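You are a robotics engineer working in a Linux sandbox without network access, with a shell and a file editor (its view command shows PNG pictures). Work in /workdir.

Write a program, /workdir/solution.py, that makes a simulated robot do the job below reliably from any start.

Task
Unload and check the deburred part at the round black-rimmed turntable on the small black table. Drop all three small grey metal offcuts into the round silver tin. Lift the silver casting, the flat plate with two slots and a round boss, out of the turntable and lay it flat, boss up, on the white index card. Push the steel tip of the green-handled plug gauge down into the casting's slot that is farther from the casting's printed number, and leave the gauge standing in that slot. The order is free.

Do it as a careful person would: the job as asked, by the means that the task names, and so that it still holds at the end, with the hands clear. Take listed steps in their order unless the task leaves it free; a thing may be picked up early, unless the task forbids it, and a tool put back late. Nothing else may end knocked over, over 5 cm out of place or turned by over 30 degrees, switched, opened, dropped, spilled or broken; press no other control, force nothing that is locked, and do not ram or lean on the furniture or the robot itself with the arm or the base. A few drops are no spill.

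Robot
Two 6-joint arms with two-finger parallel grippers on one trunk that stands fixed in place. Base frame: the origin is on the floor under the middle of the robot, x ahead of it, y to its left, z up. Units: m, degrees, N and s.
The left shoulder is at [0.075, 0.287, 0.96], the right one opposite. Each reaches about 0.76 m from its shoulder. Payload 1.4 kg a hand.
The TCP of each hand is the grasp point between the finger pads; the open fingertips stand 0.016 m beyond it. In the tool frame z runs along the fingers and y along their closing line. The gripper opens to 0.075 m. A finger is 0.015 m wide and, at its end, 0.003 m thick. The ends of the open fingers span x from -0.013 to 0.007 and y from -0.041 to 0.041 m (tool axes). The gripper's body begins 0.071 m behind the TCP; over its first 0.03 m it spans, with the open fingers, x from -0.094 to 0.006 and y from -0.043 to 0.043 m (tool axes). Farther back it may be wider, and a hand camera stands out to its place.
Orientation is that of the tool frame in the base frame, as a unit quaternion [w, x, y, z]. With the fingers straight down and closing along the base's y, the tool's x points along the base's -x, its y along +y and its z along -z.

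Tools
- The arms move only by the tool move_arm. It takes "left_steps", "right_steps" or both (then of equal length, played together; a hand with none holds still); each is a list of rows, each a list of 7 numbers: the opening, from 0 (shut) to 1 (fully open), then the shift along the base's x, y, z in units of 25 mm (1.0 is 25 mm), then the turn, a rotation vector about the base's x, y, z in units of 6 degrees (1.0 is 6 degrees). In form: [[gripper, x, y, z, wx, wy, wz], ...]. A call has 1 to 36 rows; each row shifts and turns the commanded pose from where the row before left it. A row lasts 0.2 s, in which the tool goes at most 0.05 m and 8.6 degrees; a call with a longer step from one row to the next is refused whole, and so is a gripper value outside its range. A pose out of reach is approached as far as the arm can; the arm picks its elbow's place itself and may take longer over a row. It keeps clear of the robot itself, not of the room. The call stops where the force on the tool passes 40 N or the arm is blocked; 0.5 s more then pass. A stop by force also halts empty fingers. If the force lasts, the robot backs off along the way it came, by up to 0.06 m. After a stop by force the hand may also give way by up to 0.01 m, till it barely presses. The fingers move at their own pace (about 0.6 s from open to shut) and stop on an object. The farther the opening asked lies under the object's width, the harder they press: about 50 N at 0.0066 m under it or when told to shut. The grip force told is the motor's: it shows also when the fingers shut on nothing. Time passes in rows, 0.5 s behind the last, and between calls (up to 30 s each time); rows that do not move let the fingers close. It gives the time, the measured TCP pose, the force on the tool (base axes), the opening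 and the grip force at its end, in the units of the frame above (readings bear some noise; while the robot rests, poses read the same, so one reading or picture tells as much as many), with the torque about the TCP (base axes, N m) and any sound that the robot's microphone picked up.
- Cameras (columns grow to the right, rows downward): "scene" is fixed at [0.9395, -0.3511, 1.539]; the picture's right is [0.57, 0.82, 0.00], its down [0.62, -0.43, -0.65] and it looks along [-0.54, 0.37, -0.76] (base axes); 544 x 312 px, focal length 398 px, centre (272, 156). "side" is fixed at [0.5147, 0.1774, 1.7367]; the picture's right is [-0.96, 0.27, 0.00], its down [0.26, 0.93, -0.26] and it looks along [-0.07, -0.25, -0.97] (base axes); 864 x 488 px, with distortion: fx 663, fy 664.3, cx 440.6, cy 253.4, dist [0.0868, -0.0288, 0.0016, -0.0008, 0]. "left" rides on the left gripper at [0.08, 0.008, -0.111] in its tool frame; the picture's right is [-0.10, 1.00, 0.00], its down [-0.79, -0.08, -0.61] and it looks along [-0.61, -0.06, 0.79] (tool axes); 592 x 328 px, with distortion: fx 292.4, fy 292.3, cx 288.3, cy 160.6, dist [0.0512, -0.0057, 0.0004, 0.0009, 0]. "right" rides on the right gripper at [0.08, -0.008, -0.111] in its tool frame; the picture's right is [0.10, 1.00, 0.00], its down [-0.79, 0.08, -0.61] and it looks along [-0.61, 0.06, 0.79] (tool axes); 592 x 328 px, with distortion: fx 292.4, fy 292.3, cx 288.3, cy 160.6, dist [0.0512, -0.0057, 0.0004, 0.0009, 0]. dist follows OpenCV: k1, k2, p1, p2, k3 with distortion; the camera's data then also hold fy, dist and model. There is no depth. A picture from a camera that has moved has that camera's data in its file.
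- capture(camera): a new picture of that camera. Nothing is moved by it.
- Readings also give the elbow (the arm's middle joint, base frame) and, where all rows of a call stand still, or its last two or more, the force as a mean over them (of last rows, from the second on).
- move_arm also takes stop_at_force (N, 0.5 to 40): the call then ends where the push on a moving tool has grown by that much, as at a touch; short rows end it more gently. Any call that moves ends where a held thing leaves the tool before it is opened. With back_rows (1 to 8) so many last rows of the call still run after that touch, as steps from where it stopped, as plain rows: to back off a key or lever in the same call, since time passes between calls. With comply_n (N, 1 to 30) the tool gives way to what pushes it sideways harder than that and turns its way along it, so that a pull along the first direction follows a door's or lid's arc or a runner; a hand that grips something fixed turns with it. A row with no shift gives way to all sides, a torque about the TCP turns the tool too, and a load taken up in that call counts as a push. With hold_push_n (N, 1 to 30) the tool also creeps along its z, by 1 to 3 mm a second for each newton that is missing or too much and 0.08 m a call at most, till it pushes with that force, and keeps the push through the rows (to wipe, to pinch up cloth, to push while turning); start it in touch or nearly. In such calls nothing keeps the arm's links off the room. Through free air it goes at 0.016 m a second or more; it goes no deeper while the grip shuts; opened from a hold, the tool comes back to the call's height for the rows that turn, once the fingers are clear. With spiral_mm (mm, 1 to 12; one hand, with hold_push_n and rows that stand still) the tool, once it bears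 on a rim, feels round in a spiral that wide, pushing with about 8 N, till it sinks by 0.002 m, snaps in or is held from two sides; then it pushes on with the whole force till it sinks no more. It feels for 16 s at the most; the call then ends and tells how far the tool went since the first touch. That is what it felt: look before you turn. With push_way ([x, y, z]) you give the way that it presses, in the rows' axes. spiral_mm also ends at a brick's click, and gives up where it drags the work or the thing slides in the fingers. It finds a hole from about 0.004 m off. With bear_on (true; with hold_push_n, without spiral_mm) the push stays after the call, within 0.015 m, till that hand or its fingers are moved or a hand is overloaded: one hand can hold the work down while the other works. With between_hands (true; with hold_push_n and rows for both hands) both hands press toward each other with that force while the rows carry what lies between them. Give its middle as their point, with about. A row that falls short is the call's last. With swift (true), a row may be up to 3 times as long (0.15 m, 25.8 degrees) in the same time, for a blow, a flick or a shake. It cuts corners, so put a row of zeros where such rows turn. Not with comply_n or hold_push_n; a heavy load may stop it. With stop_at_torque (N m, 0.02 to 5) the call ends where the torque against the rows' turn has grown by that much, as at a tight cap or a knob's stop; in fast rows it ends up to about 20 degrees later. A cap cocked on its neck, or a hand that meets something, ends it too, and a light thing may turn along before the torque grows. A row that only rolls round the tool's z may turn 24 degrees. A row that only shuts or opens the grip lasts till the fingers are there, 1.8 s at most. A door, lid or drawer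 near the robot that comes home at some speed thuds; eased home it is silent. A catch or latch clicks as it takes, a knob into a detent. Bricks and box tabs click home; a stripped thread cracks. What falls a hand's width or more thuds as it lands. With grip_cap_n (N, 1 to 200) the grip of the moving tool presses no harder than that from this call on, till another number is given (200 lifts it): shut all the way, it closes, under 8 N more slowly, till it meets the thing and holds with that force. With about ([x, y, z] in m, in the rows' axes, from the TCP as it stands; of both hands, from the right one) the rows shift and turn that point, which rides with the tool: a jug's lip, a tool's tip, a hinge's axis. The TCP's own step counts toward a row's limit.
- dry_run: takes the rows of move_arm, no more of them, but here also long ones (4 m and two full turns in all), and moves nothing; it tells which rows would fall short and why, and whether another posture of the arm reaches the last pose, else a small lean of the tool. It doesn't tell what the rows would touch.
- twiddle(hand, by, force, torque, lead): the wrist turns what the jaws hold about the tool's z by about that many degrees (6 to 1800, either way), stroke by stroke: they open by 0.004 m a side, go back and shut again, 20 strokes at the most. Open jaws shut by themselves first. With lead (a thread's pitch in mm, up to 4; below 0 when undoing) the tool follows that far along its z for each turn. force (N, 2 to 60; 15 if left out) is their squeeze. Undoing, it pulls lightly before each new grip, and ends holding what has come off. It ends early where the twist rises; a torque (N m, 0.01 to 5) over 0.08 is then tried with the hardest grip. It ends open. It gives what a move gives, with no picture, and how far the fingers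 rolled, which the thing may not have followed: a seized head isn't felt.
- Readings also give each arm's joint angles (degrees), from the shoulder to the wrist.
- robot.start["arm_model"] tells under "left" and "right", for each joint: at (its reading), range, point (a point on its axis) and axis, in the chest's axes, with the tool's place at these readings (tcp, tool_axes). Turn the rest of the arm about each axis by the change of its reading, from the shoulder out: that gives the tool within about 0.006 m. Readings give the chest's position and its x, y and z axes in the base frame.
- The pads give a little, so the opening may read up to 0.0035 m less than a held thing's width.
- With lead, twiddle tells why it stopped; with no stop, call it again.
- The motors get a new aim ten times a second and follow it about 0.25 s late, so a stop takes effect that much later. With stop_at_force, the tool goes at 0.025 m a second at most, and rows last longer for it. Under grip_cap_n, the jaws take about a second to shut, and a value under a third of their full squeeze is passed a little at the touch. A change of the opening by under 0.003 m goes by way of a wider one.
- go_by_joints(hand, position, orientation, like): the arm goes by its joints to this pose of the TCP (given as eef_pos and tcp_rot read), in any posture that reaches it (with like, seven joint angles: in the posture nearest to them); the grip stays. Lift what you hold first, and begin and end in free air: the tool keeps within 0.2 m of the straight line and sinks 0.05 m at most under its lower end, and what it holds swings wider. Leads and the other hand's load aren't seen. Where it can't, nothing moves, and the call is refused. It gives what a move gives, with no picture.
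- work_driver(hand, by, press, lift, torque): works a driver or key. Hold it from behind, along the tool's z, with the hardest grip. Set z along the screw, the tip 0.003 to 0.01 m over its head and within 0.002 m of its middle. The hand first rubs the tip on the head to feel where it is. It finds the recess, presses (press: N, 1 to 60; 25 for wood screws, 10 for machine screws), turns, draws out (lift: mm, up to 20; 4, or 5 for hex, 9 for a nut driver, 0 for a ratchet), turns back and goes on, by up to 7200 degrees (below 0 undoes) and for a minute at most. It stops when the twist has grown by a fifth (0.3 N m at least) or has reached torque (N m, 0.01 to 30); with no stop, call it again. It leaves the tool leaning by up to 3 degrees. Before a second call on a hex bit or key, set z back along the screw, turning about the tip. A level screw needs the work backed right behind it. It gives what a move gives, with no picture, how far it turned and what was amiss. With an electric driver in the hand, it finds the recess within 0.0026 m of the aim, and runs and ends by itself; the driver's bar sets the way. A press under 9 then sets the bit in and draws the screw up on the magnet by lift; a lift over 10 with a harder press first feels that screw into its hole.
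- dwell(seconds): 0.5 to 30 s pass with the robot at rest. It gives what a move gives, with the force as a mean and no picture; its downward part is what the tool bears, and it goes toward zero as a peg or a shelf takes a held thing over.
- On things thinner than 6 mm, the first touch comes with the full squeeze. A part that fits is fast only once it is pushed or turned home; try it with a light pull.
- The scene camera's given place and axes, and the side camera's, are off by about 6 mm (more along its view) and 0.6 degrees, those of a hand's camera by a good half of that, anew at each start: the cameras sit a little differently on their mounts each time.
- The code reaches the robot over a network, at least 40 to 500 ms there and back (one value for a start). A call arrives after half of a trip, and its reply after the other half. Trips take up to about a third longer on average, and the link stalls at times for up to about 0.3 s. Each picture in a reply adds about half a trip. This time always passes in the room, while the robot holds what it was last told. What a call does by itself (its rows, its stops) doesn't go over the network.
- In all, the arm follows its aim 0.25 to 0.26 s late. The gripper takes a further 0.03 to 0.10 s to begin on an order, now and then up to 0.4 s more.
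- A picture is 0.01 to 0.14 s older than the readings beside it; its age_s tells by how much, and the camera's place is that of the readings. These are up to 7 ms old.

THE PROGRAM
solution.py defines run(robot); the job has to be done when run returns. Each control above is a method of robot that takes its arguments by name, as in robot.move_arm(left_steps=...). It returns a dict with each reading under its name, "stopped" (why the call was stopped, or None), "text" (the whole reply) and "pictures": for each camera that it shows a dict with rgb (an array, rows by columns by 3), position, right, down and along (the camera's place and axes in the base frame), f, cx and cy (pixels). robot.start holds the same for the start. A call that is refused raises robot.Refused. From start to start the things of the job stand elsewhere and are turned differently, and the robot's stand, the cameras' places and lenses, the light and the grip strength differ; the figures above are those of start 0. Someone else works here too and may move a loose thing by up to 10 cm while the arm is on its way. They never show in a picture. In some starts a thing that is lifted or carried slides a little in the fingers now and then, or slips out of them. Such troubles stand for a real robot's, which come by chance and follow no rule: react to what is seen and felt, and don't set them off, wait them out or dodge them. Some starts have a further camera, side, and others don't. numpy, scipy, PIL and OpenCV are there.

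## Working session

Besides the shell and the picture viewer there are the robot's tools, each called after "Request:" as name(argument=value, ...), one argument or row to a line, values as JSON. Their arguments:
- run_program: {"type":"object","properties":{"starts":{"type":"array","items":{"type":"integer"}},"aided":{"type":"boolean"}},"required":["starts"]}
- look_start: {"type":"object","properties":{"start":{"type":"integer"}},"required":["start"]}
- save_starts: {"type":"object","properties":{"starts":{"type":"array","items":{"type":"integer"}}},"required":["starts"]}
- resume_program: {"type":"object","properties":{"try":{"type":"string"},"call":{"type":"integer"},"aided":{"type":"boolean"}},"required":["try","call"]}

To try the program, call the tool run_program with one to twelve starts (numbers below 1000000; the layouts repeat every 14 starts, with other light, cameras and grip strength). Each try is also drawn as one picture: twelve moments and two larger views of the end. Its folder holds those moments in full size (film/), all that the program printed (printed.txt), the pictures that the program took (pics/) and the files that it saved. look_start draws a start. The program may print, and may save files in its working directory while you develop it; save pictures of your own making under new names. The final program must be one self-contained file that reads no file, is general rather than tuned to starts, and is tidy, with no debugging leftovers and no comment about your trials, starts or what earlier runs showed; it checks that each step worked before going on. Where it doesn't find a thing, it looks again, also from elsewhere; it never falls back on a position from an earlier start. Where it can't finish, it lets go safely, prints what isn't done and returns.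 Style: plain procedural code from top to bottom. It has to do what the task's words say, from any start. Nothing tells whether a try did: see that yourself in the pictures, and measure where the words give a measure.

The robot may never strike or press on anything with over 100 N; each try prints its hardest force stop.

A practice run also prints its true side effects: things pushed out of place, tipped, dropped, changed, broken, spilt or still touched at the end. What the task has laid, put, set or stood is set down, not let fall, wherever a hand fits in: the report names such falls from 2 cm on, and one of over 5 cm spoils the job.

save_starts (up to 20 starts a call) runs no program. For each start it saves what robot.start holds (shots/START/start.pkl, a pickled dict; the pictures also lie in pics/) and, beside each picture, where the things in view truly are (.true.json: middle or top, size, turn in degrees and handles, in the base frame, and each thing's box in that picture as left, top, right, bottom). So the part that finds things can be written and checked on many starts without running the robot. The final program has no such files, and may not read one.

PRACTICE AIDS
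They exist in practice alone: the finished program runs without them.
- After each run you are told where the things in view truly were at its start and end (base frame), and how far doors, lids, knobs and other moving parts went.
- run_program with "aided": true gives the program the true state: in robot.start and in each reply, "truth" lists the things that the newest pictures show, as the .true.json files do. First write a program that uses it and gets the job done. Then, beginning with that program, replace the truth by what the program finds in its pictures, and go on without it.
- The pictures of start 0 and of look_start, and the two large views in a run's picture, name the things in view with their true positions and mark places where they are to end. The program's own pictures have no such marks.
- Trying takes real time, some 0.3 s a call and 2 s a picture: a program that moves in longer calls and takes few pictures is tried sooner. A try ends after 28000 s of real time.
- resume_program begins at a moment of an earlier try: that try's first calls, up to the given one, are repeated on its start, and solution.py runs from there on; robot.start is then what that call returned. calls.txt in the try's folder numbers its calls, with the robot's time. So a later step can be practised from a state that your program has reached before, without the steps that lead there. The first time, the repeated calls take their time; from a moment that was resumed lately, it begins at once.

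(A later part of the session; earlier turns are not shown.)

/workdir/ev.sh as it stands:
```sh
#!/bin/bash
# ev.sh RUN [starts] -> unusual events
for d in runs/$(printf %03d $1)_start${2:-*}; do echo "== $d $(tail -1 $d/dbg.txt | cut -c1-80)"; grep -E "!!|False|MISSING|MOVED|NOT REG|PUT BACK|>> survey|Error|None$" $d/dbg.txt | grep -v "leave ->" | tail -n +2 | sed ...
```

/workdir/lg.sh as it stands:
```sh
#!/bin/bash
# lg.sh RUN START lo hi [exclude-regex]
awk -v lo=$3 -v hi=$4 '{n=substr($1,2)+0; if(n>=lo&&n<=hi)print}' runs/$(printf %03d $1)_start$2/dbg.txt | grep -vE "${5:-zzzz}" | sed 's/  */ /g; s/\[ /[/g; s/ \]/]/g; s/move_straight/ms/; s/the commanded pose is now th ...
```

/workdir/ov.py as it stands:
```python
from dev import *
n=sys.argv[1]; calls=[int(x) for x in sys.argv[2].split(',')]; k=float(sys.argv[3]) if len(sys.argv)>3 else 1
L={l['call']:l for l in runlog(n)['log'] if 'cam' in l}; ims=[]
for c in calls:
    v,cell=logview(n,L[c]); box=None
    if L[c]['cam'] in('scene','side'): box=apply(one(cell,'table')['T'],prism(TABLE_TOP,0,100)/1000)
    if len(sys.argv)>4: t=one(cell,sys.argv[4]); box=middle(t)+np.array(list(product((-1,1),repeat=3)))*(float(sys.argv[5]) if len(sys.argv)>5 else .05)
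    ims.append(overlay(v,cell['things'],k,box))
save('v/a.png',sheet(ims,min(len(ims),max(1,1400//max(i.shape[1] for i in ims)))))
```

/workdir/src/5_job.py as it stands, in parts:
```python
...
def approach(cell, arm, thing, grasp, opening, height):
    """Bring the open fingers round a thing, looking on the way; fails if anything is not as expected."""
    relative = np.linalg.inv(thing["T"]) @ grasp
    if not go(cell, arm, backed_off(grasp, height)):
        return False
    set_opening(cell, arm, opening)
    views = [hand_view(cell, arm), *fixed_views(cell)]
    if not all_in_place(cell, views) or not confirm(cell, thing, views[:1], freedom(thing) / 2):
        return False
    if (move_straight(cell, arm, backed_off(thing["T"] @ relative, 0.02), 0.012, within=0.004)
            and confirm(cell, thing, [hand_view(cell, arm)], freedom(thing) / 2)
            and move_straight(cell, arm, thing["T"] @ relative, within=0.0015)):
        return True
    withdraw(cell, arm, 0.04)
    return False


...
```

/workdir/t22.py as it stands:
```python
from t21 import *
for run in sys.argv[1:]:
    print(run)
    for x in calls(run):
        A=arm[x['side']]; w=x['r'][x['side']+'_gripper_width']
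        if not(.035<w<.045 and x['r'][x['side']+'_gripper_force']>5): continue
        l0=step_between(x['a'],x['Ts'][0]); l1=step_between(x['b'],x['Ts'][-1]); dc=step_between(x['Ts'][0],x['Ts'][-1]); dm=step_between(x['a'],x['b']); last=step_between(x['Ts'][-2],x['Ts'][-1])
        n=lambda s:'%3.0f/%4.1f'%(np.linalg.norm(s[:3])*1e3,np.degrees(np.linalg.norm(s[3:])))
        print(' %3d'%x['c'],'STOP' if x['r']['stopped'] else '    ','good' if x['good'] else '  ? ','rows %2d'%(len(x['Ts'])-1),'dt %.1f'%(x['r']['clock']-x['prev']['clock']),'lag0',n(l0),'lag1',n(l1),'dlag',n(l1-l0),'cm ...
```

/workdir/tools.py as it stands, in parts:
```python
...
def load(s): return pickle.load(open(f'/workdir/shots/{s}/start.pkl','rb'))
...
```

```bash
cd /workdir; N=12 ./ev.sh 19 24; grep -n "car " runs/019_start24/dbg.txt | sed -E 's/e \[.*\]  //' | cut -c1-120 | head -24;  grep "card" runs/019_start24/dbg.txt | cut -c1-130 | head
```

```text
== runs/019_start24 [233]  clock 642s real 1827s cpu 271s
[37] !! heard: thud, thud
[38] take offcut False w 36.0 err[27.6 71.4 -0.1] yaw 48/38.0 tilt 0.0/0 F [ 1.5 -0.2 -1.2]
[44] MISSING card -0.00/133 err[-462.6 48.4 739.4] yaw 95/-180.0 tilt 0.1/0
[44] find_again card False err[-462.6 48.4 739.4] yaw 95/-180.0 tilt 0.1/0
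[44] MOVED
[44] approach -> False
[44] take offcut False w 33.9 err[-1.4 0.7 -0. ] yaw 43/38.0 tilt 0.0/0 F [-1.4 -0.8 -0.3]
[51] MISSING offcut 0.00/43 err[-51.8 -64.9 -0. ] yaw 42/32.0 tilt 0.0/0
[52] approach -> False
[52] take offcut False w 33.9 err[-51.8 -64.9 -0. ] yaw 42/32.0 tilt 0.0/0 F [ 2.2 1.1 -1.5]
[52] >> survey
[73] MISSING card 0.01/681 err[-462.6 48.4 739.4] yaw 95/-180.0 tilt 0.1/0
8:[3]   view right tab 0.70/408 cas 0.62/35 tin 0.89/157 car 1.00/81 gau 0.61/56
11:[5]   view right tab 0.63/487 cas 0.66/124 tin 0.81/158 car 1.03/106
15:[8]   view left tab 0.59/261 cas 0.78/221 tin 0.89/218 car 0.99/65
32:[13]     view left tab 0.66/236 cas 0.77/68 tin 0.63/51 car 0.93/26 off 0.59/37
35:[18]     view left tab 0.65/242 cas 0.36/11 tin 0.13/10 car 0.76/11 off 0.52/44
43:[23]    view left tab 0.61/374 cas 0.81/275 tin 0.86/231 car 0.91/46 gau 0.68/69 off 0.54/37 off 0.55/33 off 0.25/33
51:[29]     view left tab 0.62/397 cas 0.62/23 tin 0.90/135 car 1.00/84 gau 0.71/57 off 0.55/47 off 0.58/35
54:[33]     view left tab 0.60/359 tin 0.80/167 car 0.98/70 gau 0.72/49 off 0.53/54 off 0.52/41
64:[42]     view right tab 0.67/458 tin 0.85/72 car 0.00/65 gau 0.65/68 off 0.01/16 off 0.45/31
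79:[46]     view right tab 0.66/481 cas 0.32/29 tin 0.79/71 car 0.06/67 gau 0.60/65 off -0.01/17 off 0.46/39
82:[51]     view right tab 0.70/476 cas 0.28/5 tin 0.72/64 car 0.13/56 gau 0.57/108 off -0.01/4 off 0.00/43
90:[55]    view right tab 0.68/416 cas 0.38/12 tin 0.86/135 car 0.01/73 gau 0.62/51 off -0.01/29 off -0.00/43
93:[57]    view right tab 0.66/341 cas 0.07/20 tin 0.83/52 car 0.02/77 gau 0.76/60 off 0.02/26 off -0.01/34
96:[59]    view right tab 0.59/369 cas 0.45/95 tin 0.81/66 car 0.00/101 off 0.01/31 off 0.02/16
99:[61]    view right tab 0.62/415 cas 0.78/131 tin 0.87/80 car 0.01/95 off 0.01/35
102:[63]    view right tab 0.63/343 cas 0.47/106 tin 0.81/77 car 0.01/96 off -0.01/33
105:[65]    view right tab 0.63/488 cas 0.73/102 tin 0.90/145 car -0.00/40
109:[69]    view left tab 0.71/441 cas 0.80/195 tin 0.82/202 car 0.02/91 off -0.01/39 off -0.00/8
129:[77]     view right tab 0.60/496 cas 0.56/26 tin 0.91/191 car 0.00/99 off 0.54/37 off 0.54/40
132:[81]     view right tab 0.61/434 cas 0.16/11 tin 0.88/191 car -0.00/114 off 0.56/42 off 0.54/43
140:[89]    view right tab 0.66/393 cas 0.69/101 tin 0.89/237 car -0.01/29 off 0.31/21
147:[95]     view right tab 0.69/498 car 0.00/67 gau 0.41/18 off 0.43/36
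150:[99]     view right tab 0.70/462 car 0.01/105 gau 0.48/82 off 0.44/39
158:[107]    view right tab 0.67/414 cas 0.79/68 tin 0.84/191 car 0.02/72 off 0.17/24
[10]   confirm card 1.05/358 err[-0.6 -0.6 -0.6] yaw 95/-85.0 tilt 0.1/0
[10]    . card [570. -29. 740.] sure 1.03 err[-0.6 -0.6 -0.6] yaw 95/-85.0 tilt 0.1/0
[44]      MISSING card -0.00/133 err[-462.6   48.4  739.4] yaw 95/-180.0 tilt 0.1/0
[44]      find_again card False err[-462.6   48.4  739.4] yaw 95/-180.0 tilt 0.1/0
[44]       . card [570. -29. 740.] UNSURE 1.03 err[-462.6   48.4  739.4] yaw 95/-180.0 tilt 0.1/0
[73]    MISSING card 0.01/681 err[-462.6   48.4  739.4] yaw 95/-180.0 tilt 0.1/0
[73]    find_again card False err[-462.6   48.4  739.4] yaw 95/-180.0 tilt 0.1/0
[73]     . card [570. -29. 740.] UNSURE 1.03 err[-462.6   48.4  739.4] yaw 95/-180.0 tilt 0.1/0
[126]    MISSING card -0.00/399 err[-462.6   48.4  739.4] yaw 95/-180.0 tilt 0.1/0
[126]    find_again card False err[-462.6   48.4  739.4] yaw 95/-180.0 tilt 0.1/0
```

View /workdir/runs/019_start24/film.png

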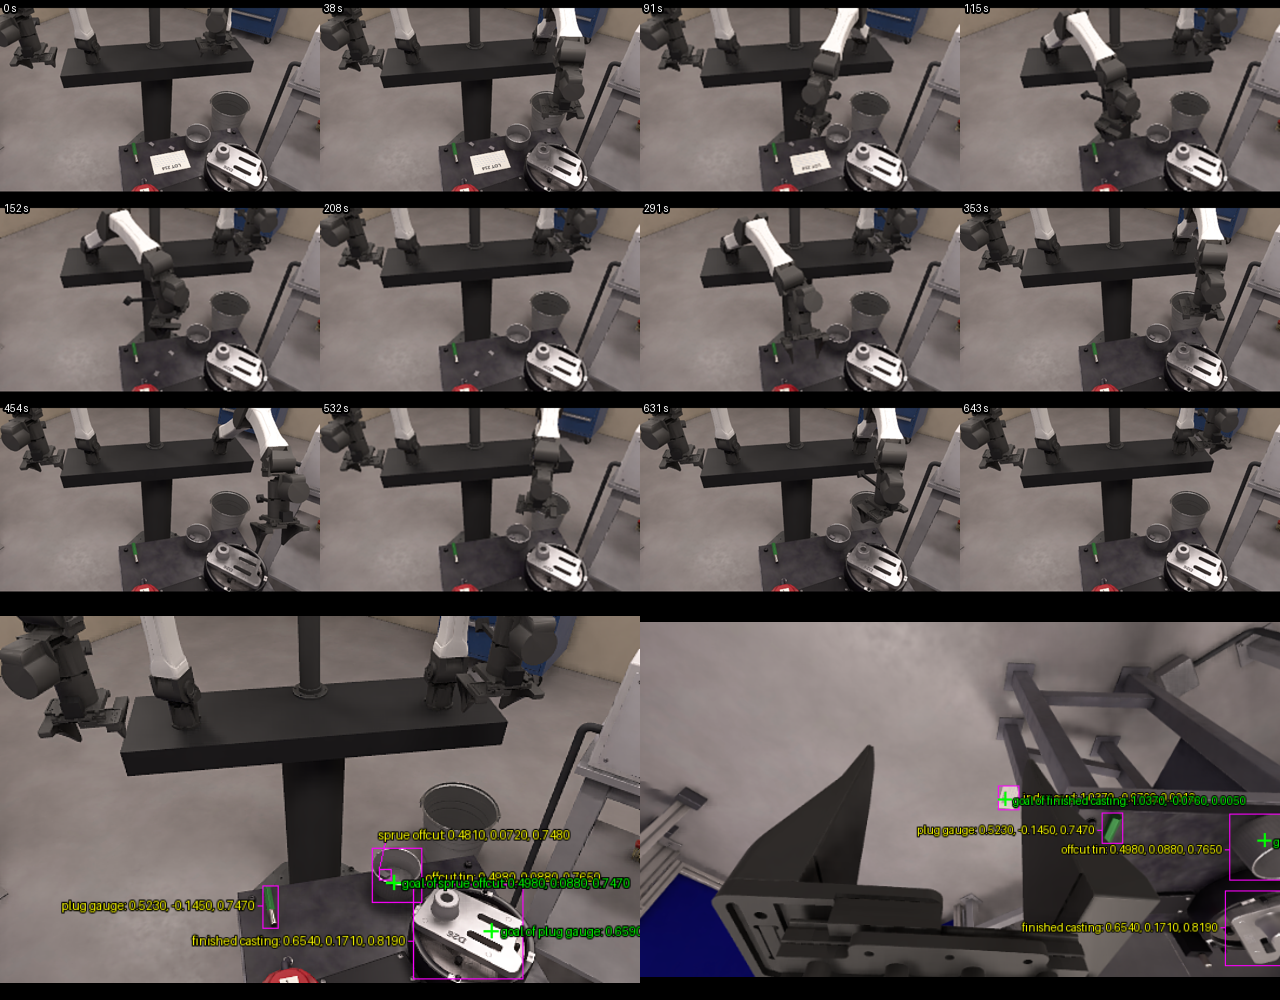

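```bash
cd /workdir && ./lg.sh 19 24 26 38 | cut -c1-180; python3 - <<'EOF'
import pickle
d=pickle.load(open('runs/019_start24/log.pkl','rb'))
for c,k,r in d['moves']:
    if 33<c<39: print(c, round(r['left_gripper_width']*1e3,1), r['left_gripper_force'], r['left_eef_pos'], r['left_wrist_force'],r['clock'])
EOF
python3 ov.py 19:24 29,33 1.15; grep -A4 FORCED runs/019_start*/dbg.txt | grep -E "plan_off" | cut -c1-140;  for s in 24 14 20 25 21 17 23 27; do grep -A40 FORCED runs/019_start$s/dbg.txt | grep -m1 "take offcut" | cut -c1-120; done
```

```text
[26] ms left True n 1 to [491. 88. 822.] miss [-4.1 1.8 -3.9] [0.5 1. 0.] F [-1.2 -0.6 -2.4] w 33.0
[26] left 2
[26] plan_offcut_grasp 0.3s ['left', '[510. -9. 759.] az -43 lean 24 side 0', 0.036]
[26] FORCED LONG
[27] travel left True n 1 to [501. -1. 819.] miss [-3.8 2. 1.4] [0.4 0.8 0.3] F [-3.7 2.5 0.1] w 33.0
[29] view left e [-2.5 -1.7 -0.1] [1.9 -1.8 -1.] d [0.3 -0.6 -0.7] [0.4 -0.6 0.1] tab 0.62/397 cas 0.62/23 tin 0.90/135 car 1.00/84 gau 0.71/57 off 0.55/47 off 0.58/35
[31] confirm offcut 0.56/47 err[-0.8 0. -0.1] yaw 47/43.0 tilt 0.0/0
[32] ms left True n 1 to [507. -6. 779.] miss [-0.1 0. -0.5] [0. 0.2 -0.1] F [-5.4 4. 0.6] w 36.5
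[33] view left e [-2.8 -1.4 -0.4] [2. -1.9 -1.1] d [-0.2 0.1 -0.3] [0.1 -0.1 -0.1] tab 0.60/359 tin 0.80/167 car 0.98/70 gau 0.72/49 off 0.53/54 off 0.52/41
[33] confirm offcut 0.58/54 err[-0.4 0.4 -0.1] yaw 48/43.0 tilt 0.0/0
[35] ms left True n 2 to [510. -9. 759.] miss [-0.6 -0.6 -1.] [-0. -0. 0.1] F [-3.9 3.8 1.4] w 36.5
[35] approach -> True
[37] !! heard: thud, thud
[38] ms left True n 1 to [500. -1. 818.] miss [-0. 0.5 -7.9] [0.1 0.1 -0.] F [1.5 -0.2 -1.2] w 36.0
[38] take offcut False w 36.0 err[27.6 71.4 -0.1] yaw 48/38.0 tilt 0.0/0 F [1.5 -0.2 -1.2]
[38] plan_offcut_grasp 0.4s ['right', '[484. -84. 758.] az 43 lean 8 side 0', 0.034]
34 36.5 0.1 [0.5144, -0.008, 0.761] [-3.6, 2.6, 1.9] 99.5
35 36.5 0.0 [0.5126, -0.0084, 0.7584] [-3.9, 3.8, 1.4] 100.7
36 0.2 40.5 [0.5125, -0.0086, 0.7585] [-2.9, 2.5, 1.9] 101.9
37 36.0 0.1 [0.5125, -0.0086, 0.7584] [-2.4, 2.5, 1.5] 103.0
38 36.0 0.1 [0.5027, 0.0008, 0.8103] [1.5, -0.2, -1.2] 105.4
[38]   take offcut False w 36.0 err[27.6 71.4 -0.1] yaw 48/38.0 tilt 0.0/0 F [ 1.5 -0.2 -1.2]
[38]   take offcut True w 21.5 err[-1.3 -1.2 -0.2] yaw -112/-116.0 tilt 0.0/0 F [-4.9 -0.8  1.2]
[40]   take offcut True w 21.3 err[ 1.9 -0.3 -0.2] yaw -10/-15.0 tilt 0.0/0 F [-1.2 -0.5  0.8]
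[41]   take offcut False w 29.8 err[ -9.8 -70.9  -0. ] yaw 136/122.0 tilt 0.0/0 F [ 3.1  2.3 -1.4]
[36]   take offcut False w 35.9 err[22.1 62.7 -0.1] yaw 139/130.0 tilt 0.0/0 F [ 0.9 -0.6 -1.5]
[38]   take offcut True w 21.1 err[-0.1 -1.5 -0. ] yaw -99/-108.0 tilt 0.0/0 F [-1.8  0.2  0.6]
```

View /workdir/v/a.png

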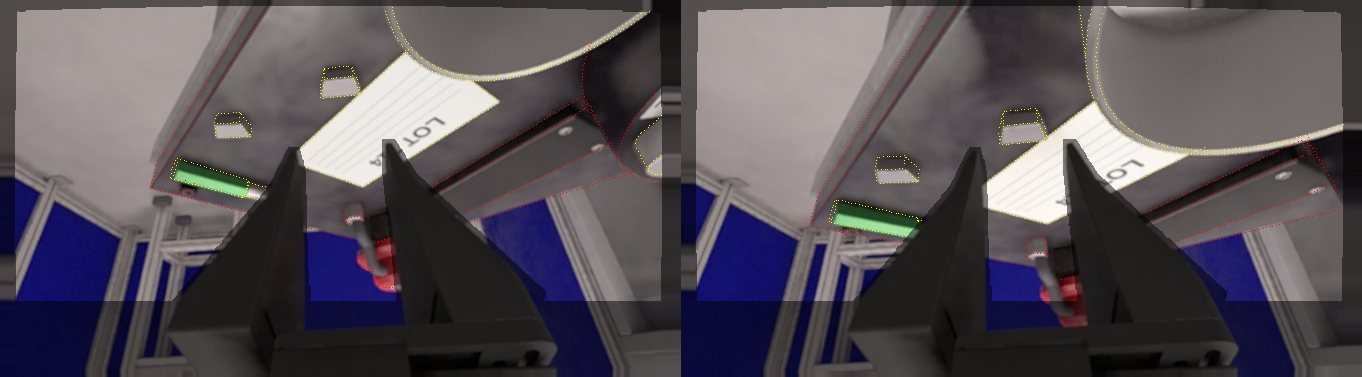

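```bash
cd /workdir && grep -m1 -A22 ">> place_casting" runs/019_start14/dbg.txt >/dev/null; awk '/>> place_casting/{f=1} f' runs/019_start14/dbg.txt | grep -vE "view|  \. |confirm|plan_watch|travel right" | sed 's/  */ /g; s/\[ /[/g; s/ \]/]/g; s/move_straight/ms/; s/the commanded pose is now the measured one//' | cut -c1-150 | head -70
```

```text
[68] >> place_casting
[68] plan_casting_grasp 2.3s ['left', '[628. -11. 828.] az -45 lean 60 side 4']
[68] plan_casting_place 0.2s [0.481, ['[550. -213. 777.] az -35 lean 60 side -0']]
[71] travel left True n 1 to [611. 5. 868.] miss [0.1 0.2 -0.9] [0. -0. 0.] F [-6.1 0.9 0.8] w 24.1
[76] ms left True n 1 to [620. -3. 848.] miss [-1.2 0.3 -0.2] [0.2 0.1 0.2] F [-4.2 2.7 0.7] w 59.9
[84] ms left True n 7 to [627. -11. 828.] miss [0.7 -0.4 -1.1] [0.3 0.6 -0.1] F [-2.2 0.8 0.4] w 59.9
[84] approach -> True
[85] take casting True w 39.7 err[-1.7 -2.4 0.6] yaw -136/-135.0 tilt 3.9/3 F [-1.1 1.6 1.]
[89] !! stopped in row 2 (left hand): the arm was blocked; 
[90] bear 1 False share -0.00 lag 0 z 824
[90] ms left False n 5 to [626. -11. 859.] miss [0.5 0.2 -34.3] [-0.2 -0.2 -0.1] F [0. -0.2 -0.5] w 39.7
[93] !! stopped in row 4 (left hand): the arm was blocked; 
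[94] bear 1 False share -0.00 lag 0 z 824
[94] ms left False n 4 to [626. -11. 859.] miss [0.9 0.5 -34.4] [-0.3 -0.4 0.1] F [0.4 -0.2 -0.7] w 39.7
[97] !! stopped in row 4 (left hand): the arm was blocked; 
[98] bear 1 False share 0.00 lag 0 z 824
[98] ms left False n 4 to [626. -11. 859.] miss [0.6 0.5 -34.3] [-0.4 -0.5 0.] F [0.4 -0.1 -0.4] w 39.7
[101] measure_load True sup ['0.67/468', '0.75/107', '0.49/80'] err[-1.5 -2. 0.4] yaw -135/-135.0 tilt 3.9/3 grip [0.6 0.1 -0.2] [-0.5 0.1 -0.5] w 39.
[101] PUT BACK
[104] !! stopped in row 4 (left hand): the arm was blocked; 
[105] bear 1 False share -0.00 lag 0 z 827
[105] travel left False n 4 to [628. -12. 857.] miss [0.3 0.2 -29.8] [-0.6 -0.6 0.2] F [0.7 0.2 0.] w 39.7
[108] !! stopped in row 4 (left hand): the arm was blocked; 
[109] bear 1 False share -0.00 lag 0 z 827
[109] travel left False n 4 to [628. -12. 857.] miss [0.3 0.5 -29.8] [-0.6 -0.7 0.1] F [-0.8 -0.7 -0.3] w 39.7
[113] !! stopped in row 4 (left hand): the arm was blocked; 
[114] bear 1 False share -0.00 lag 0 z 828
[114] travel left False n 4 to [628. -12. 857.] miss [-0.3 -0.6 -29.7] [-0.7 -0.8 0.1] F [0.2 0. -0.8] w 39.7
[117] !! stopped in row 4 (left hand): the arm was blocked; 
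[118] bear 1 False share 0.00 lag 0 z 828
[118] travel left False n 4 to [628. -12. 857.] miss [-0.3 0.1 -29.5] [-0.7 -0.9 0.2] F [0.5 -0.5 -0.5] w 39.7
[121] !! stopped in row 4 (left hand): the arm was blocked; 
[122] bear 1 False share -0.00 lag 0 z 827
[122] ms left False n 4 to [627. -12. 843.] miss [-0. -0.4 -15.3] [-0.2 -0.3 0.2] F [0.5 0.3 0.1] w 39.7
[125] measure_load True sup ['0.65/245', '0.75/107', '0.60/82'] err[-1.3 -2.8 -1.7] yaw -134/-135.0 tilt 3.8/3 grip [2.8 0.2 0.1] [-0.1 4. -1.1] w 39.
[128] !! stopped in row 4 (left hand): the arm was blocked; 
[129] bear 1 False share 0.00 lag 0 z 827
[129] ms left False n 4 to [626. -11. 834.] miss [1.8 -1.8 -7.] [1.9 2.8 0.8] F [0. -1. 0.5] w 39.7
[132] !! stopped in row 4 (left hand): the arm was blocked; 
[133] bear 1 False share -0.00 lag 0 z 827
[133] ms left False n 4 to [626. -11. 827.] miss [1.8 -1.6 -0.1] [1.7 2.7 1.] F [0.7 0. 0.2] w 39.7
[133] lower -> True
[134] bear 0 True share -0.00 lag 0 z 827
[136] ms left True n 1 to [610. 4. 868.] miss [2.2 0.4 0.6] [0. -0.2 0.1] F [3.4 -1.7 -2.] w 60.7
[139] leave -> None
[139] plan_casting_grasp 3.0s ['left', '[628. -12. 829.] az -45 lean 60 side 4']
[139] plan_casting_place 0.2s [0.481, ['[550. -213. 777.] az -35 lean 60 side 0']]
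[140] travel left True n 1 to [270. 156. 980.] miss [-0.3 1. 4.1] [0.2 -0.2 -0.5] F [0.9 0.3 -0.4] w 60.7
[142] travel left True n 1 to [611. 4. 869.] miss [1.8 -0.3 2.5] [0.2 -0.2 -0.1] F [-7.2 3.4 1.2] w 60.7
[147] ms left True n 1 to [619. -3. 848.] miss [-0. 0.1 0.8] [-0.1 0.1 -0.2] F [-4.3 3.2 1.2] w 60.7
[149] ms left True n 1 to [626. -13. 828.] miss [0.1 0. -0.3] [-0.4 -0.2 0.2] F [-9.3 5. 3.1] w 60.7
[149] approach -> True
[150] take casting True w 39.6 err[-1.8 -3.7 0.4] yaw -135/-135.0 tilt 3.8/3 F [-4.8 2. 1.7]
[154] bear 1 True share 0.94 lag 73 z 832
[155] !! stopped in row 10 (left hand): the arm was blocked; 
[156] ms left False n 6 to [627. -13. 863.] miss [-11.1 6.1 -27.2] [1.6 4.8 0.4] F [0.4 0.8 -1.9] w 39.9
[158] !! stopped in row 4 (left hand): the arm was blocked; 
[159] bear 1 False share -0.00 lag 0 z 835
[159] ms left False n 3 to [627. -13. 863.] miss [-11.4 6. -28.4] [1.5 4.9 0.3] F [-0.2 0. 0.2] w 39.9
[163] bear 1 True share 0.94 lag 70 z 838
[164] !! stopped in row 9 (left hand): the arm was blocked; 
[165] ms left False n 6 to [627. -13. 863.] miss [-12.5 8.2 -27.8] [2.6 5.1 0.4] F [0.2 0.2 -1.] w 40.0
[168] measure_load True sup ['0.81/459', '0.80/118', '0.47/52'] err[-0.5 -2. 1.4] yaw -134/-134.0 tilt 0.4/0 grip [-1.5 -0.2 1.8] [-0.1 -5. -1.7] w 40
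[168] PUT BACK
[170] !! stopped in row 4 (left hand): the arm was blocked; 
[171] bear 1 False share 0.00 lag 0 z 834
[171] travel left False n 3 to [627. -13. 858.] miss [-12.6 8.1 -24.9] [2.2 5.2 0.3] F [0.1 -0.2 -0.1] w 40.0
[174] !! stopped in row 4 (left hand): the arm was blocked; 
[175] bear 1 False share 0.00 lag 0 z 833
[175] travel left False n 4 to [627. -13. 858.] miss [-12.5 8.1 -25.1] [2.2 5.1 0.3] F [0.5 -1. 0.1] w 40.0
```

View /workdir/runs/019_start14/film.png

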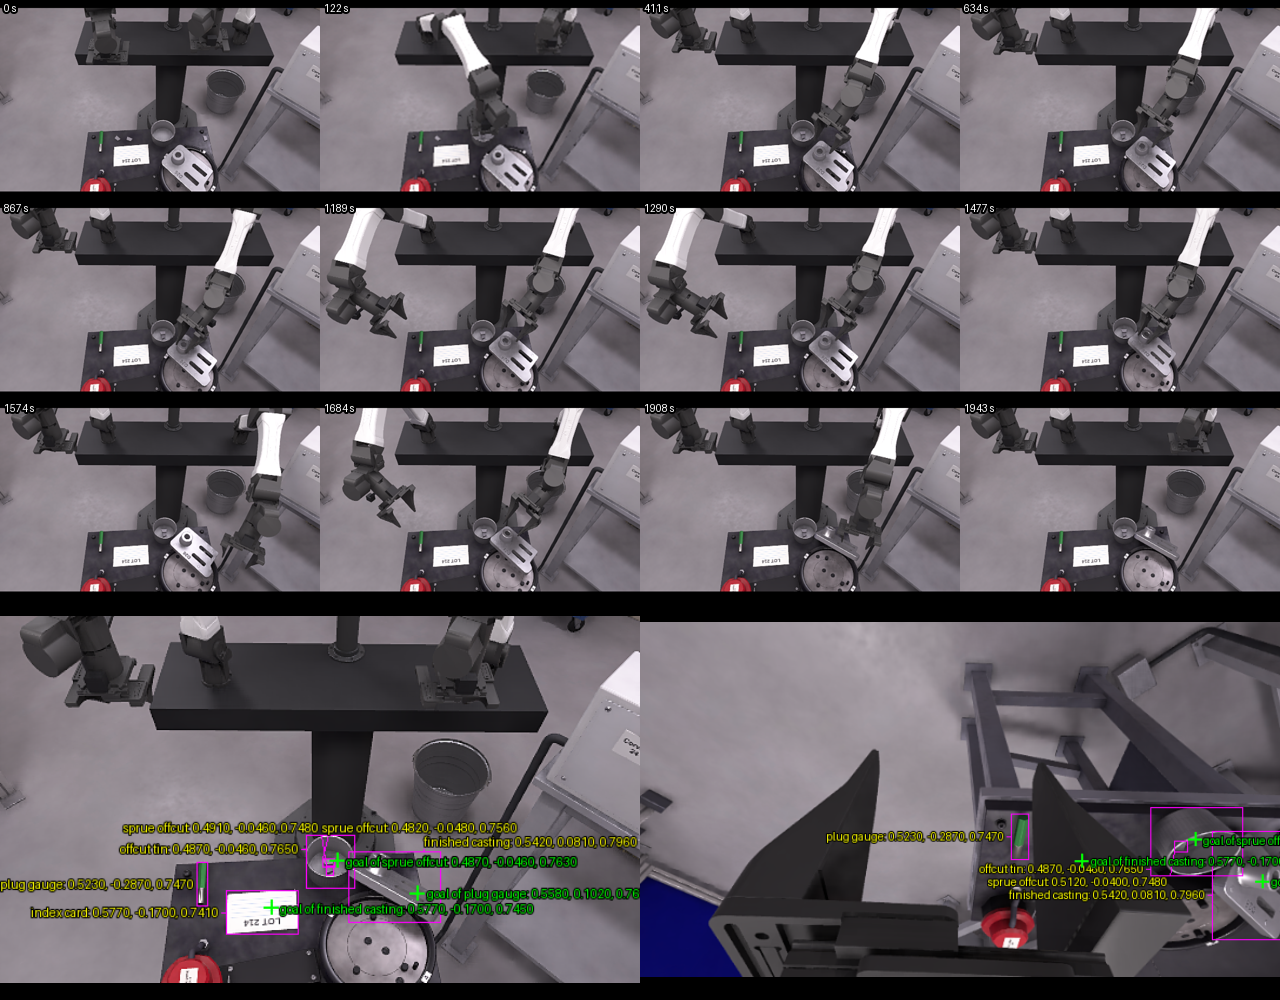

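```bash
cd /workdir && cat t21.py; python3 t22.py 19:14 | head -50 | cut -c1-150
```

```text
from dev import *
arm=dict(left=dict(base=np.array([.06,.3,.96])),right=dict(base=np.array([.06,-.3,.96])))
def rp(r,side):
    w,x,y,z=r[side+'_tcp_rot']; return pose(r[side+'_eef_pos'],Rotation.from_quat([x,y,z,w]).as_matrix())
def calls(run):
    R=pickle.load(open(rundir(run)+'/log.pkl','rb')); d=load(int(run.split(':')[1])); cmd={s:rp(d,s) for s in arm}; prev=d; good={s:True for s in arm}
    for c,k,r in R['moves']:
        for side in arm:
            rows=k.get(side+'_steps')
            if not rows: continue
            Ts=[cmd[side]]
            for row in rows: Ts.append(nudge(Ts[-1],np.r_[np.array(row[1:4])*.025,np.radians(row[4:])*6]))
            yield dict(c=c,side=side,Ts=Ts,a=rp(prev,side),b=rp(r,side),r=r,prev=prev,good=good[side])
            cmd[side]=rp(r,side) if r['stopped'] else Ts[-1]
            if r['stopped']: good[side]=False
        prev=r
if __name__=='__main__':
  for run,cs in (('15:5',(89,90)),('15:0',(75,)),('15:13',(78,79)),('15:1',(77,))):
    for x in calls(run):
        if x['c'] in cs:
            A=arm[x['side']]; q0=joints_for(A,x['a']); print(run,x['c'],x['r']['stopped'],'q0',q0.round(1),'q1-q0',(joints_for(A,x['b'])-q0).round(1),'moved',((x['b']-x['a'])[:3,3]*1e3).round())
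            for T in x['Ts'][:1]+x['Ts'][1:][-5:]: print('    ',((T-x['a'])[:3,3]*1e3).round(),(joints_for(A,T)-q0).round(1),'abs',joints_for(A,T)[2:4].round(1))
19:14
  85      good rows  1 dt 1.5 lag0   7/ 1.0 lag1   7/ 0.9 dlag   0/ 0.2 cmd   0/ 0.0 moved   0/ 0.2 last   0/ 0.0 F [-1.1  1.6  1. ]
  86      good rows  4 dt 1.5 lag0   7/ 0.9 lag1  16/ 2.8 dlag  22/ 3.7 cmd  24/ 3.9 moved   2/ 0.2 last   6/ 1.0 F [-1.   1.3 -1.9]
  87      good rows  4 dt 1.5 lag0  16/ 2.8 lag1  39/ 6.2 dlag  23/ 3.4 cmd  24/ 3.9 moved   1/ 0.6 last   6/ 1.0 F [ 3.  -1.  -2.4]
  88      good rows  4 dt 1.5 lag0  39/ 6.2 lag1  61/ 9.9 dlag  23/ 3.7 cmd  24/ 3.9 moved   1/ 0.2 last   6/ 1.0 F [-1.6  1.4 -6.9]
  89 STOP good rows  2 dt 1.6 lag0  61/ 9.9 lag1  77/12.4 dlag  16/ 2.5 cmd  12/ 1.9 moved   4/ 0.6 last   6/ 1.0 F [ 0.3 -0.5 -0.3]
  91        ?  rows  4 dt 1.5 lag0   0/ 0.2 lag1  22/ 3.5 dlag  22/ 3.5 cmd  24/ 3.9 moved   2/ 0.4 last   6/ 1.0 F [ 2.3 -1.4 -2.9]
  92        ?  rows  4 dt 1.5 lag0  22/ 3.5 lag1  45/ 7.1 dlag  22/ 3.6 cmd  24/ 3.9 moved   1/ 0.3 last   6/ 1.0 F [ 1.5 -1.  -5.3]
  93 STOP   ?  rows  4 dt 2.0 lag0  45/ 7.1 lag1  71/11.4 dlag  27/ 4.3 cmd  24/ 3.9 moved   3/ 0.4 last   6/ 1.0 F [-0.5 -0.9 -0.2]
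  95        ?  rows  4 dt 1.5 lag0   0/ 0.1 lag1  22/ 3.5 dlag  22/ 3.5 cmd  24/ 3.9 moved   2/ 0.4 last   6/ 1.0 F [ 6.5 -3.6 -2.4]
  96        ?  rows  4 dt 1.5 lag0  22/ 3.5 lag1  45/ 7.2 dlag  23/ 3.7 cmd  24/ 3.9 moved   1/ 0.2 last   6/ 1.0 F [ 0.2  0.1 -5.4]
  97 STOP   ?  rows  4 dt 2.0 lag0  45/ 7.2 lag1  72/11.5 dlag  27/ 4.3 cmd  24/ 3.9 moved   3/ 0.4 last   6/ 1.0 F [-0.8 -0.5  0.4]
 102        ?  rows  4 dt 4.8 lag0   0/ 0.0 lag1  22/ 3.4 dlag  22/ 3.4 cmd  24/ 3.9 moved   1/ 0.5 last   6/ 1.0 F [ 3.7 -2.3 -2.2]
 103        ?  rows  4 dt 1.5 lag0  22/ 3.4 lag1  45/ 7.2 dlag  23/ 3.8 cmd  24/ 3.9 moved   1/ 0.1 last   6/ 1.0 F [ 1.1  0.2 -4.9]
 104 STOP   ?  rows  4 dt 2.0 lag0  45/ 7.2 lag1  71/11.4 dlag  27/ 4.2 cmd  24/ 3.9 moved   3/ 0.4 last   6/ 1.0 F [ 0.8 -0.2 -0.6]
 106        ?  rows  4 dt 1.5 lag0   0/ 0.0 lag1  22/ 3.5 dlag  22/ 3.5 cmd  24/ 3.9 moved   2/ 0.4 last   6/ 1.0 F [ 4.2 -1.5 -3.4]
 107        ?  rows  4 dt 1.5 lag0  22/ 3.5 lag1  45/ 7.3 dlag  23/ 3.8 cmd  24/ 3.9 moved   1/ 0.2 last   6/ 1.0 F [ 2.1 -0.2 -5. ]
 108 STOP   ?  rows  4 dt 2.0 lag0  45/ 7.3 lag1  72/11.6 dlag  27/ 4.3 cmd  24/ 3.9 moved   3/ 0.4 last   6/ 1.0 F [-1.1 -0.2 -0.9]
 111        ?  rows  4 dt 1.6 lag0   0/ 0.0 lag1  22/ 3.6 dlag  22/ 3.6 cmd  24/ 3.9 moved   2/ 0.3 last   6/ 1.0 F [ 3.3 -2.6 -2.7]
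 112        ?  rows  4 dt 1.5 lag0  22/ 3.6 lag1  45/ 7.3 dlag  22/ 3.7 cmd  24/ 3.9 moved   2/ 0.2 last   6/ 1.0 F [ 1.  -0.1 -5.5]
 113 STOP   ?  rows  4 dt 2.0 lag0  45/ 7.3 lag1  72/11.6 dlag  27/ 4.2 cmd  24/ 3.9 moved   3/ 0.4 last   6/ 1.0 F [-0.4 -0.9 -1.1]
 115        ?  rows  4 dt 1.5 lag0   0/ 0.1 lag1  23/ 3.7 dlag  23/ 3.6 cmd  24/ 3.9 moved   1/ 0.4 last   6/ 1.0 F [ 2.6 -0.1 -2.3]
 116        ?  rows  4 dt 1.5 lag0  23/ 3.7 lag1  45/ 7.4 dlag  23/ 3.7 cmd  24/ 3.9 moved   1/ 0.2 last   6/ 1.0 F [ 1.7 -0.1 -4.2]
 117 STOP   ?  rows  4 dt 2.0 lag0  45/ 7.4 lag1  72/11.7 dlag  26/ 4.3 cmd  24/ 3.9 moved   2/ 0.4 last   6/ 1.0 F [-0.4  0.2  0.5]
 119        ?  rows  4 dt 1.7 lag0   0/ 0.1 lag1  22/ 3.5 dlag  22/ 3.5 cmd  24/ 3.9 moved   2/ 0.4 last   6/ 1.0 F [ 3.  -1.7 -5.1]
 120        ?  rows  4 dt 1.7 lag0  22/ 3.5 lag1  46/ 7.2 dlag  24/ 3.8 cmd  24/ 3.9 moved   1/ 0.2 last   6/ 1.0 F [-5.3  3.1 -3.1]
 121 STOP   ?  rows  4 dt 2.0 lag0  46/ 7.2 lag1  72/11.4 dlag  26/ 4.2 cmd  24/ 3.9 moved   2/ 0.3 last   6/ 1.0 F [-0.4  0.1  0.1]
 126        ?  rows  4 dt 4.7 lag0   0/ 0.2 lag1  22/ 3.6 dlag  23/ 3.6 cmd  24/ 3.9 moved   1/ 0.4 last   6/ 1.0 F [ 3.1 -1.7 -2.5]
 127        ?  rows  4 dt 1.5 lag0  22/ 3.6 lag1  45/ 7.3 dlag  23/ 3.8 cmd  24/ 3.9 moved   1/ 0.2 last   6/ 1.0 F [ 3.8 -2.1 -4.4]
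 128 STOP   ?  rows  4 dt 2.0 lag0  45/ 7.3 lag1  72/11.7 dlag  27/ 4.3 cmd  24/ 3.9 moved   3/ 0.4 last   6/ 1.0 F [-0.3 -1.2 -0.9]
 130        ?  rows  4 dt 1.6 lag0   0/ 0.0 lag1  23/ 3.6 dlag  23/ 3.6 cmd  24/ 3.9 moved   1/ 0.4 last   6/ 1.0 F [ 3.2 -1.5 -2.6]
 131        ?  rows  4 dt 1.4 lag0  23/ 3.6 lag1  46/ 7.2 dlag  23/ 3.7 cmd  24/ 3.9 moved   1/ 0.3 last   6/ 1.0 F [-4.  2. -3.]
 132 STOP   ?  rows  4 dt 2.0 lag0  46/ 7.2 lag1  72/11.6 dlag  26/ 4.4 cmd  24/ 3.9 moved   3/ 0.5 last   6/ 1.0 F [-0.2 -0.2  0.5]
 134        ?  rows  1 dt 0.9 lag0   0/ 0.2 lag1   0/ 0.2 dlag   0/ 0.0 cmd   0/ 0.0 moved   0/ 0.0 last   0/ 0.0 F [-0.3  0.2 -0.6]
 150        ?  rows  1 dt 1.1 lag0   8/ 0.7 lag1   8/ 0.8 dlag   1/ 0.2 cmd   0/ 0.0 moved   1/ 0.2 last   0/ 0.0 F [-4.8  2.   1.7]
 151        ?  rows  4 dt 1.5 lag0   8/ 0.8 lag1  15/ 2.9 dlag  22/ 3.7 cmd  23/ 3.7 moved   1/ 0.0 last   6/ 0.9 F [ 1.   0.  -1.4]
 152        ?  rows  4 dt 1.4 lag0  15/ 2.9 lag1  37/ 6.5 dlag  22/ 3.6 cmd  23/ 3.7 moved   1/ 0.2 last   6/ 0.9 F [-4.2  3.4 -1.8]
 153        ?  rows  4 dt 1.7 lag0  37/ 6.5 lag1  59/10.0 dlag  22/ 3.5 cmd  23/ 3.7 moved   1/ 0.2 last   6/ 0.9 F [-9.3  4.7 -3. ]
 154        ?  rows  2 dt 1.1 lag0  59/10.0 lag1  69/11.7 dlag  11/ 1.7 cmd  12/ 1.8 moved   1/ 0.2 last   6/ 0.9 F [-5.8  3.1 -5.4]
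 155 STOP   ?  rows 10 dt 3.2 lag0  69/11.7 lag1 107/17.7 dlag  38/ 6.0 cmd  39/ 0.5 moved  14/ 5.5 last  13/ 1.2 F [-1.1 -0.2 -1.8]
 157        ?  rows  4 dt 1.5 lag0   0/ 0.1 lag1  22/ 3.4 dlag  22/ 3.5 cmd  24/ 3.9 moved   2/ 0.4 last   6/ 1.0 F [ 5.6 -2.3 -3.6]
 158 STOP   ?  rows  4 dt 2.0 lag0  22/ 3.4 lag1  49/ 7.7 dlag  26/ 4.3 cmd  24/ 3.9 moved   3/ 0.4 last   6/ 1.0 F [ 0.1  0.4 -0.2]
 160        ?  rows  4 dt 1.5 lag0   0/ 0.0 lag1  21/ 3.5 dlag  21/ 3.5 cmd  23/ 3.7 moved   2/ 0.2 last   6/ 0.9 F [ 2.1 -0.1 -4.5]
 161        ?  rows  4 dt 1.5 lag0  21/ 3.5 lag1  43/ 7.1 dlag  22/ 3.5 cmd  23/ 3.7 moved   1/ 0.2 last   6/ 0.9 F [-0.8  0.2 -4. ]
 162        ?  rows  4 dt 1.5 lag0  43/ 7.1 lag1  64/10.6 dlag  22/ 3.6 cmd  23/ 3.7 moved   2/ 0.1 last   6/ 0.9 F [-4.6  2.6 -5. ]
 163        ?  rows  1 dt 0.8 lag0  64/10.6 lag1  70/11.4 dlag   6/ 0.8 cmd   6/ 0.9 moved   1/ 0.4 last   6/ 0.9 F [-8.3  3.5 -5.7]
 164 STOP   ?  rows  9 dt 3.1 lag0  70/11.4 lag1 113/19.0 dlag  43/ 7.6 cmd  40/ 6.4 moved   4/ 1.3 last  14/ 1.5 F [ 0.8  0.3 -2.4]
 169        ?  rows  4 dt 4.9 lag0   0/ 0.0 lag1  21/ 3.2 dlag  21/ 3.2 cmd  22/ 3.6 moved   1/ 0.4 last   6/ 0.9 F [-0.9  0.4 -3.1]
 170 STOP   ?  rows  4 dt 2.0 lag0  21/ 3.2 lag1  45/ 7.0 dlag  24/ 3.8 cmd  22/ 3.6 moved   2/ 0.2 last   6/ 0.9 F [0.3 0.2 0.4]
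 172        ?  rows  4 dt 1.6 lag0   0/ 0.0 lag1  21/ 3.3 dlag  21/ 3.3 cmd  22/ 3.7 moved   1/ 0.3 last   6/ 0.9 F [-0.6 -0.3 -3. ]Traceback (most recent call last):
  File "/workdir/t22.py", line 9, in <module>
    print(' %3d'%x['c'],'STOP' if x['r']['stopped'] else '    ','good' if x['good'] else '  ? ','rows %2d'%(len(x['Ts'])-1),'dt %.1f'%(x['r']['clock']-x['prev']['clock']),'lag0',n(l0),'lag1',n(l1),'dlag',n(l1-l0),'cmd',n(dc),'moved',n(dm),'last',n(last),'F',np.array(x['r'][x['side']+'_wrist_force']))
    ~~~~~^^^^^^^^^^^^^^^^^^^^^^^^^^^^^^^^^^^^^^^^^^^^^^^^^^^^^^^^^^^^^^^^^^^^^^^^^^^^^^^^^^^^^^^^^^^^^^^^^^^^^^^^^^^^^^^^^^^^^^^^^^^^^^^^^^^^^^^^^^^^^^^^^^^^^^^^^^^^^^^^^^^^^^^^^^^^^^^^^^^^^^^^^^^^^^^^^^^^^^^^^^^^^^^^^^^^^^^^^^^^^^^^^^^^^^^^^^^^^^^^^^^^^^^^^^^^^^^^^^^^^^^^^^^^^^^^^^^^^^^^^^^^^^^^^^^^
BrokenPipeError: [Errno 32] Broken pipe
```

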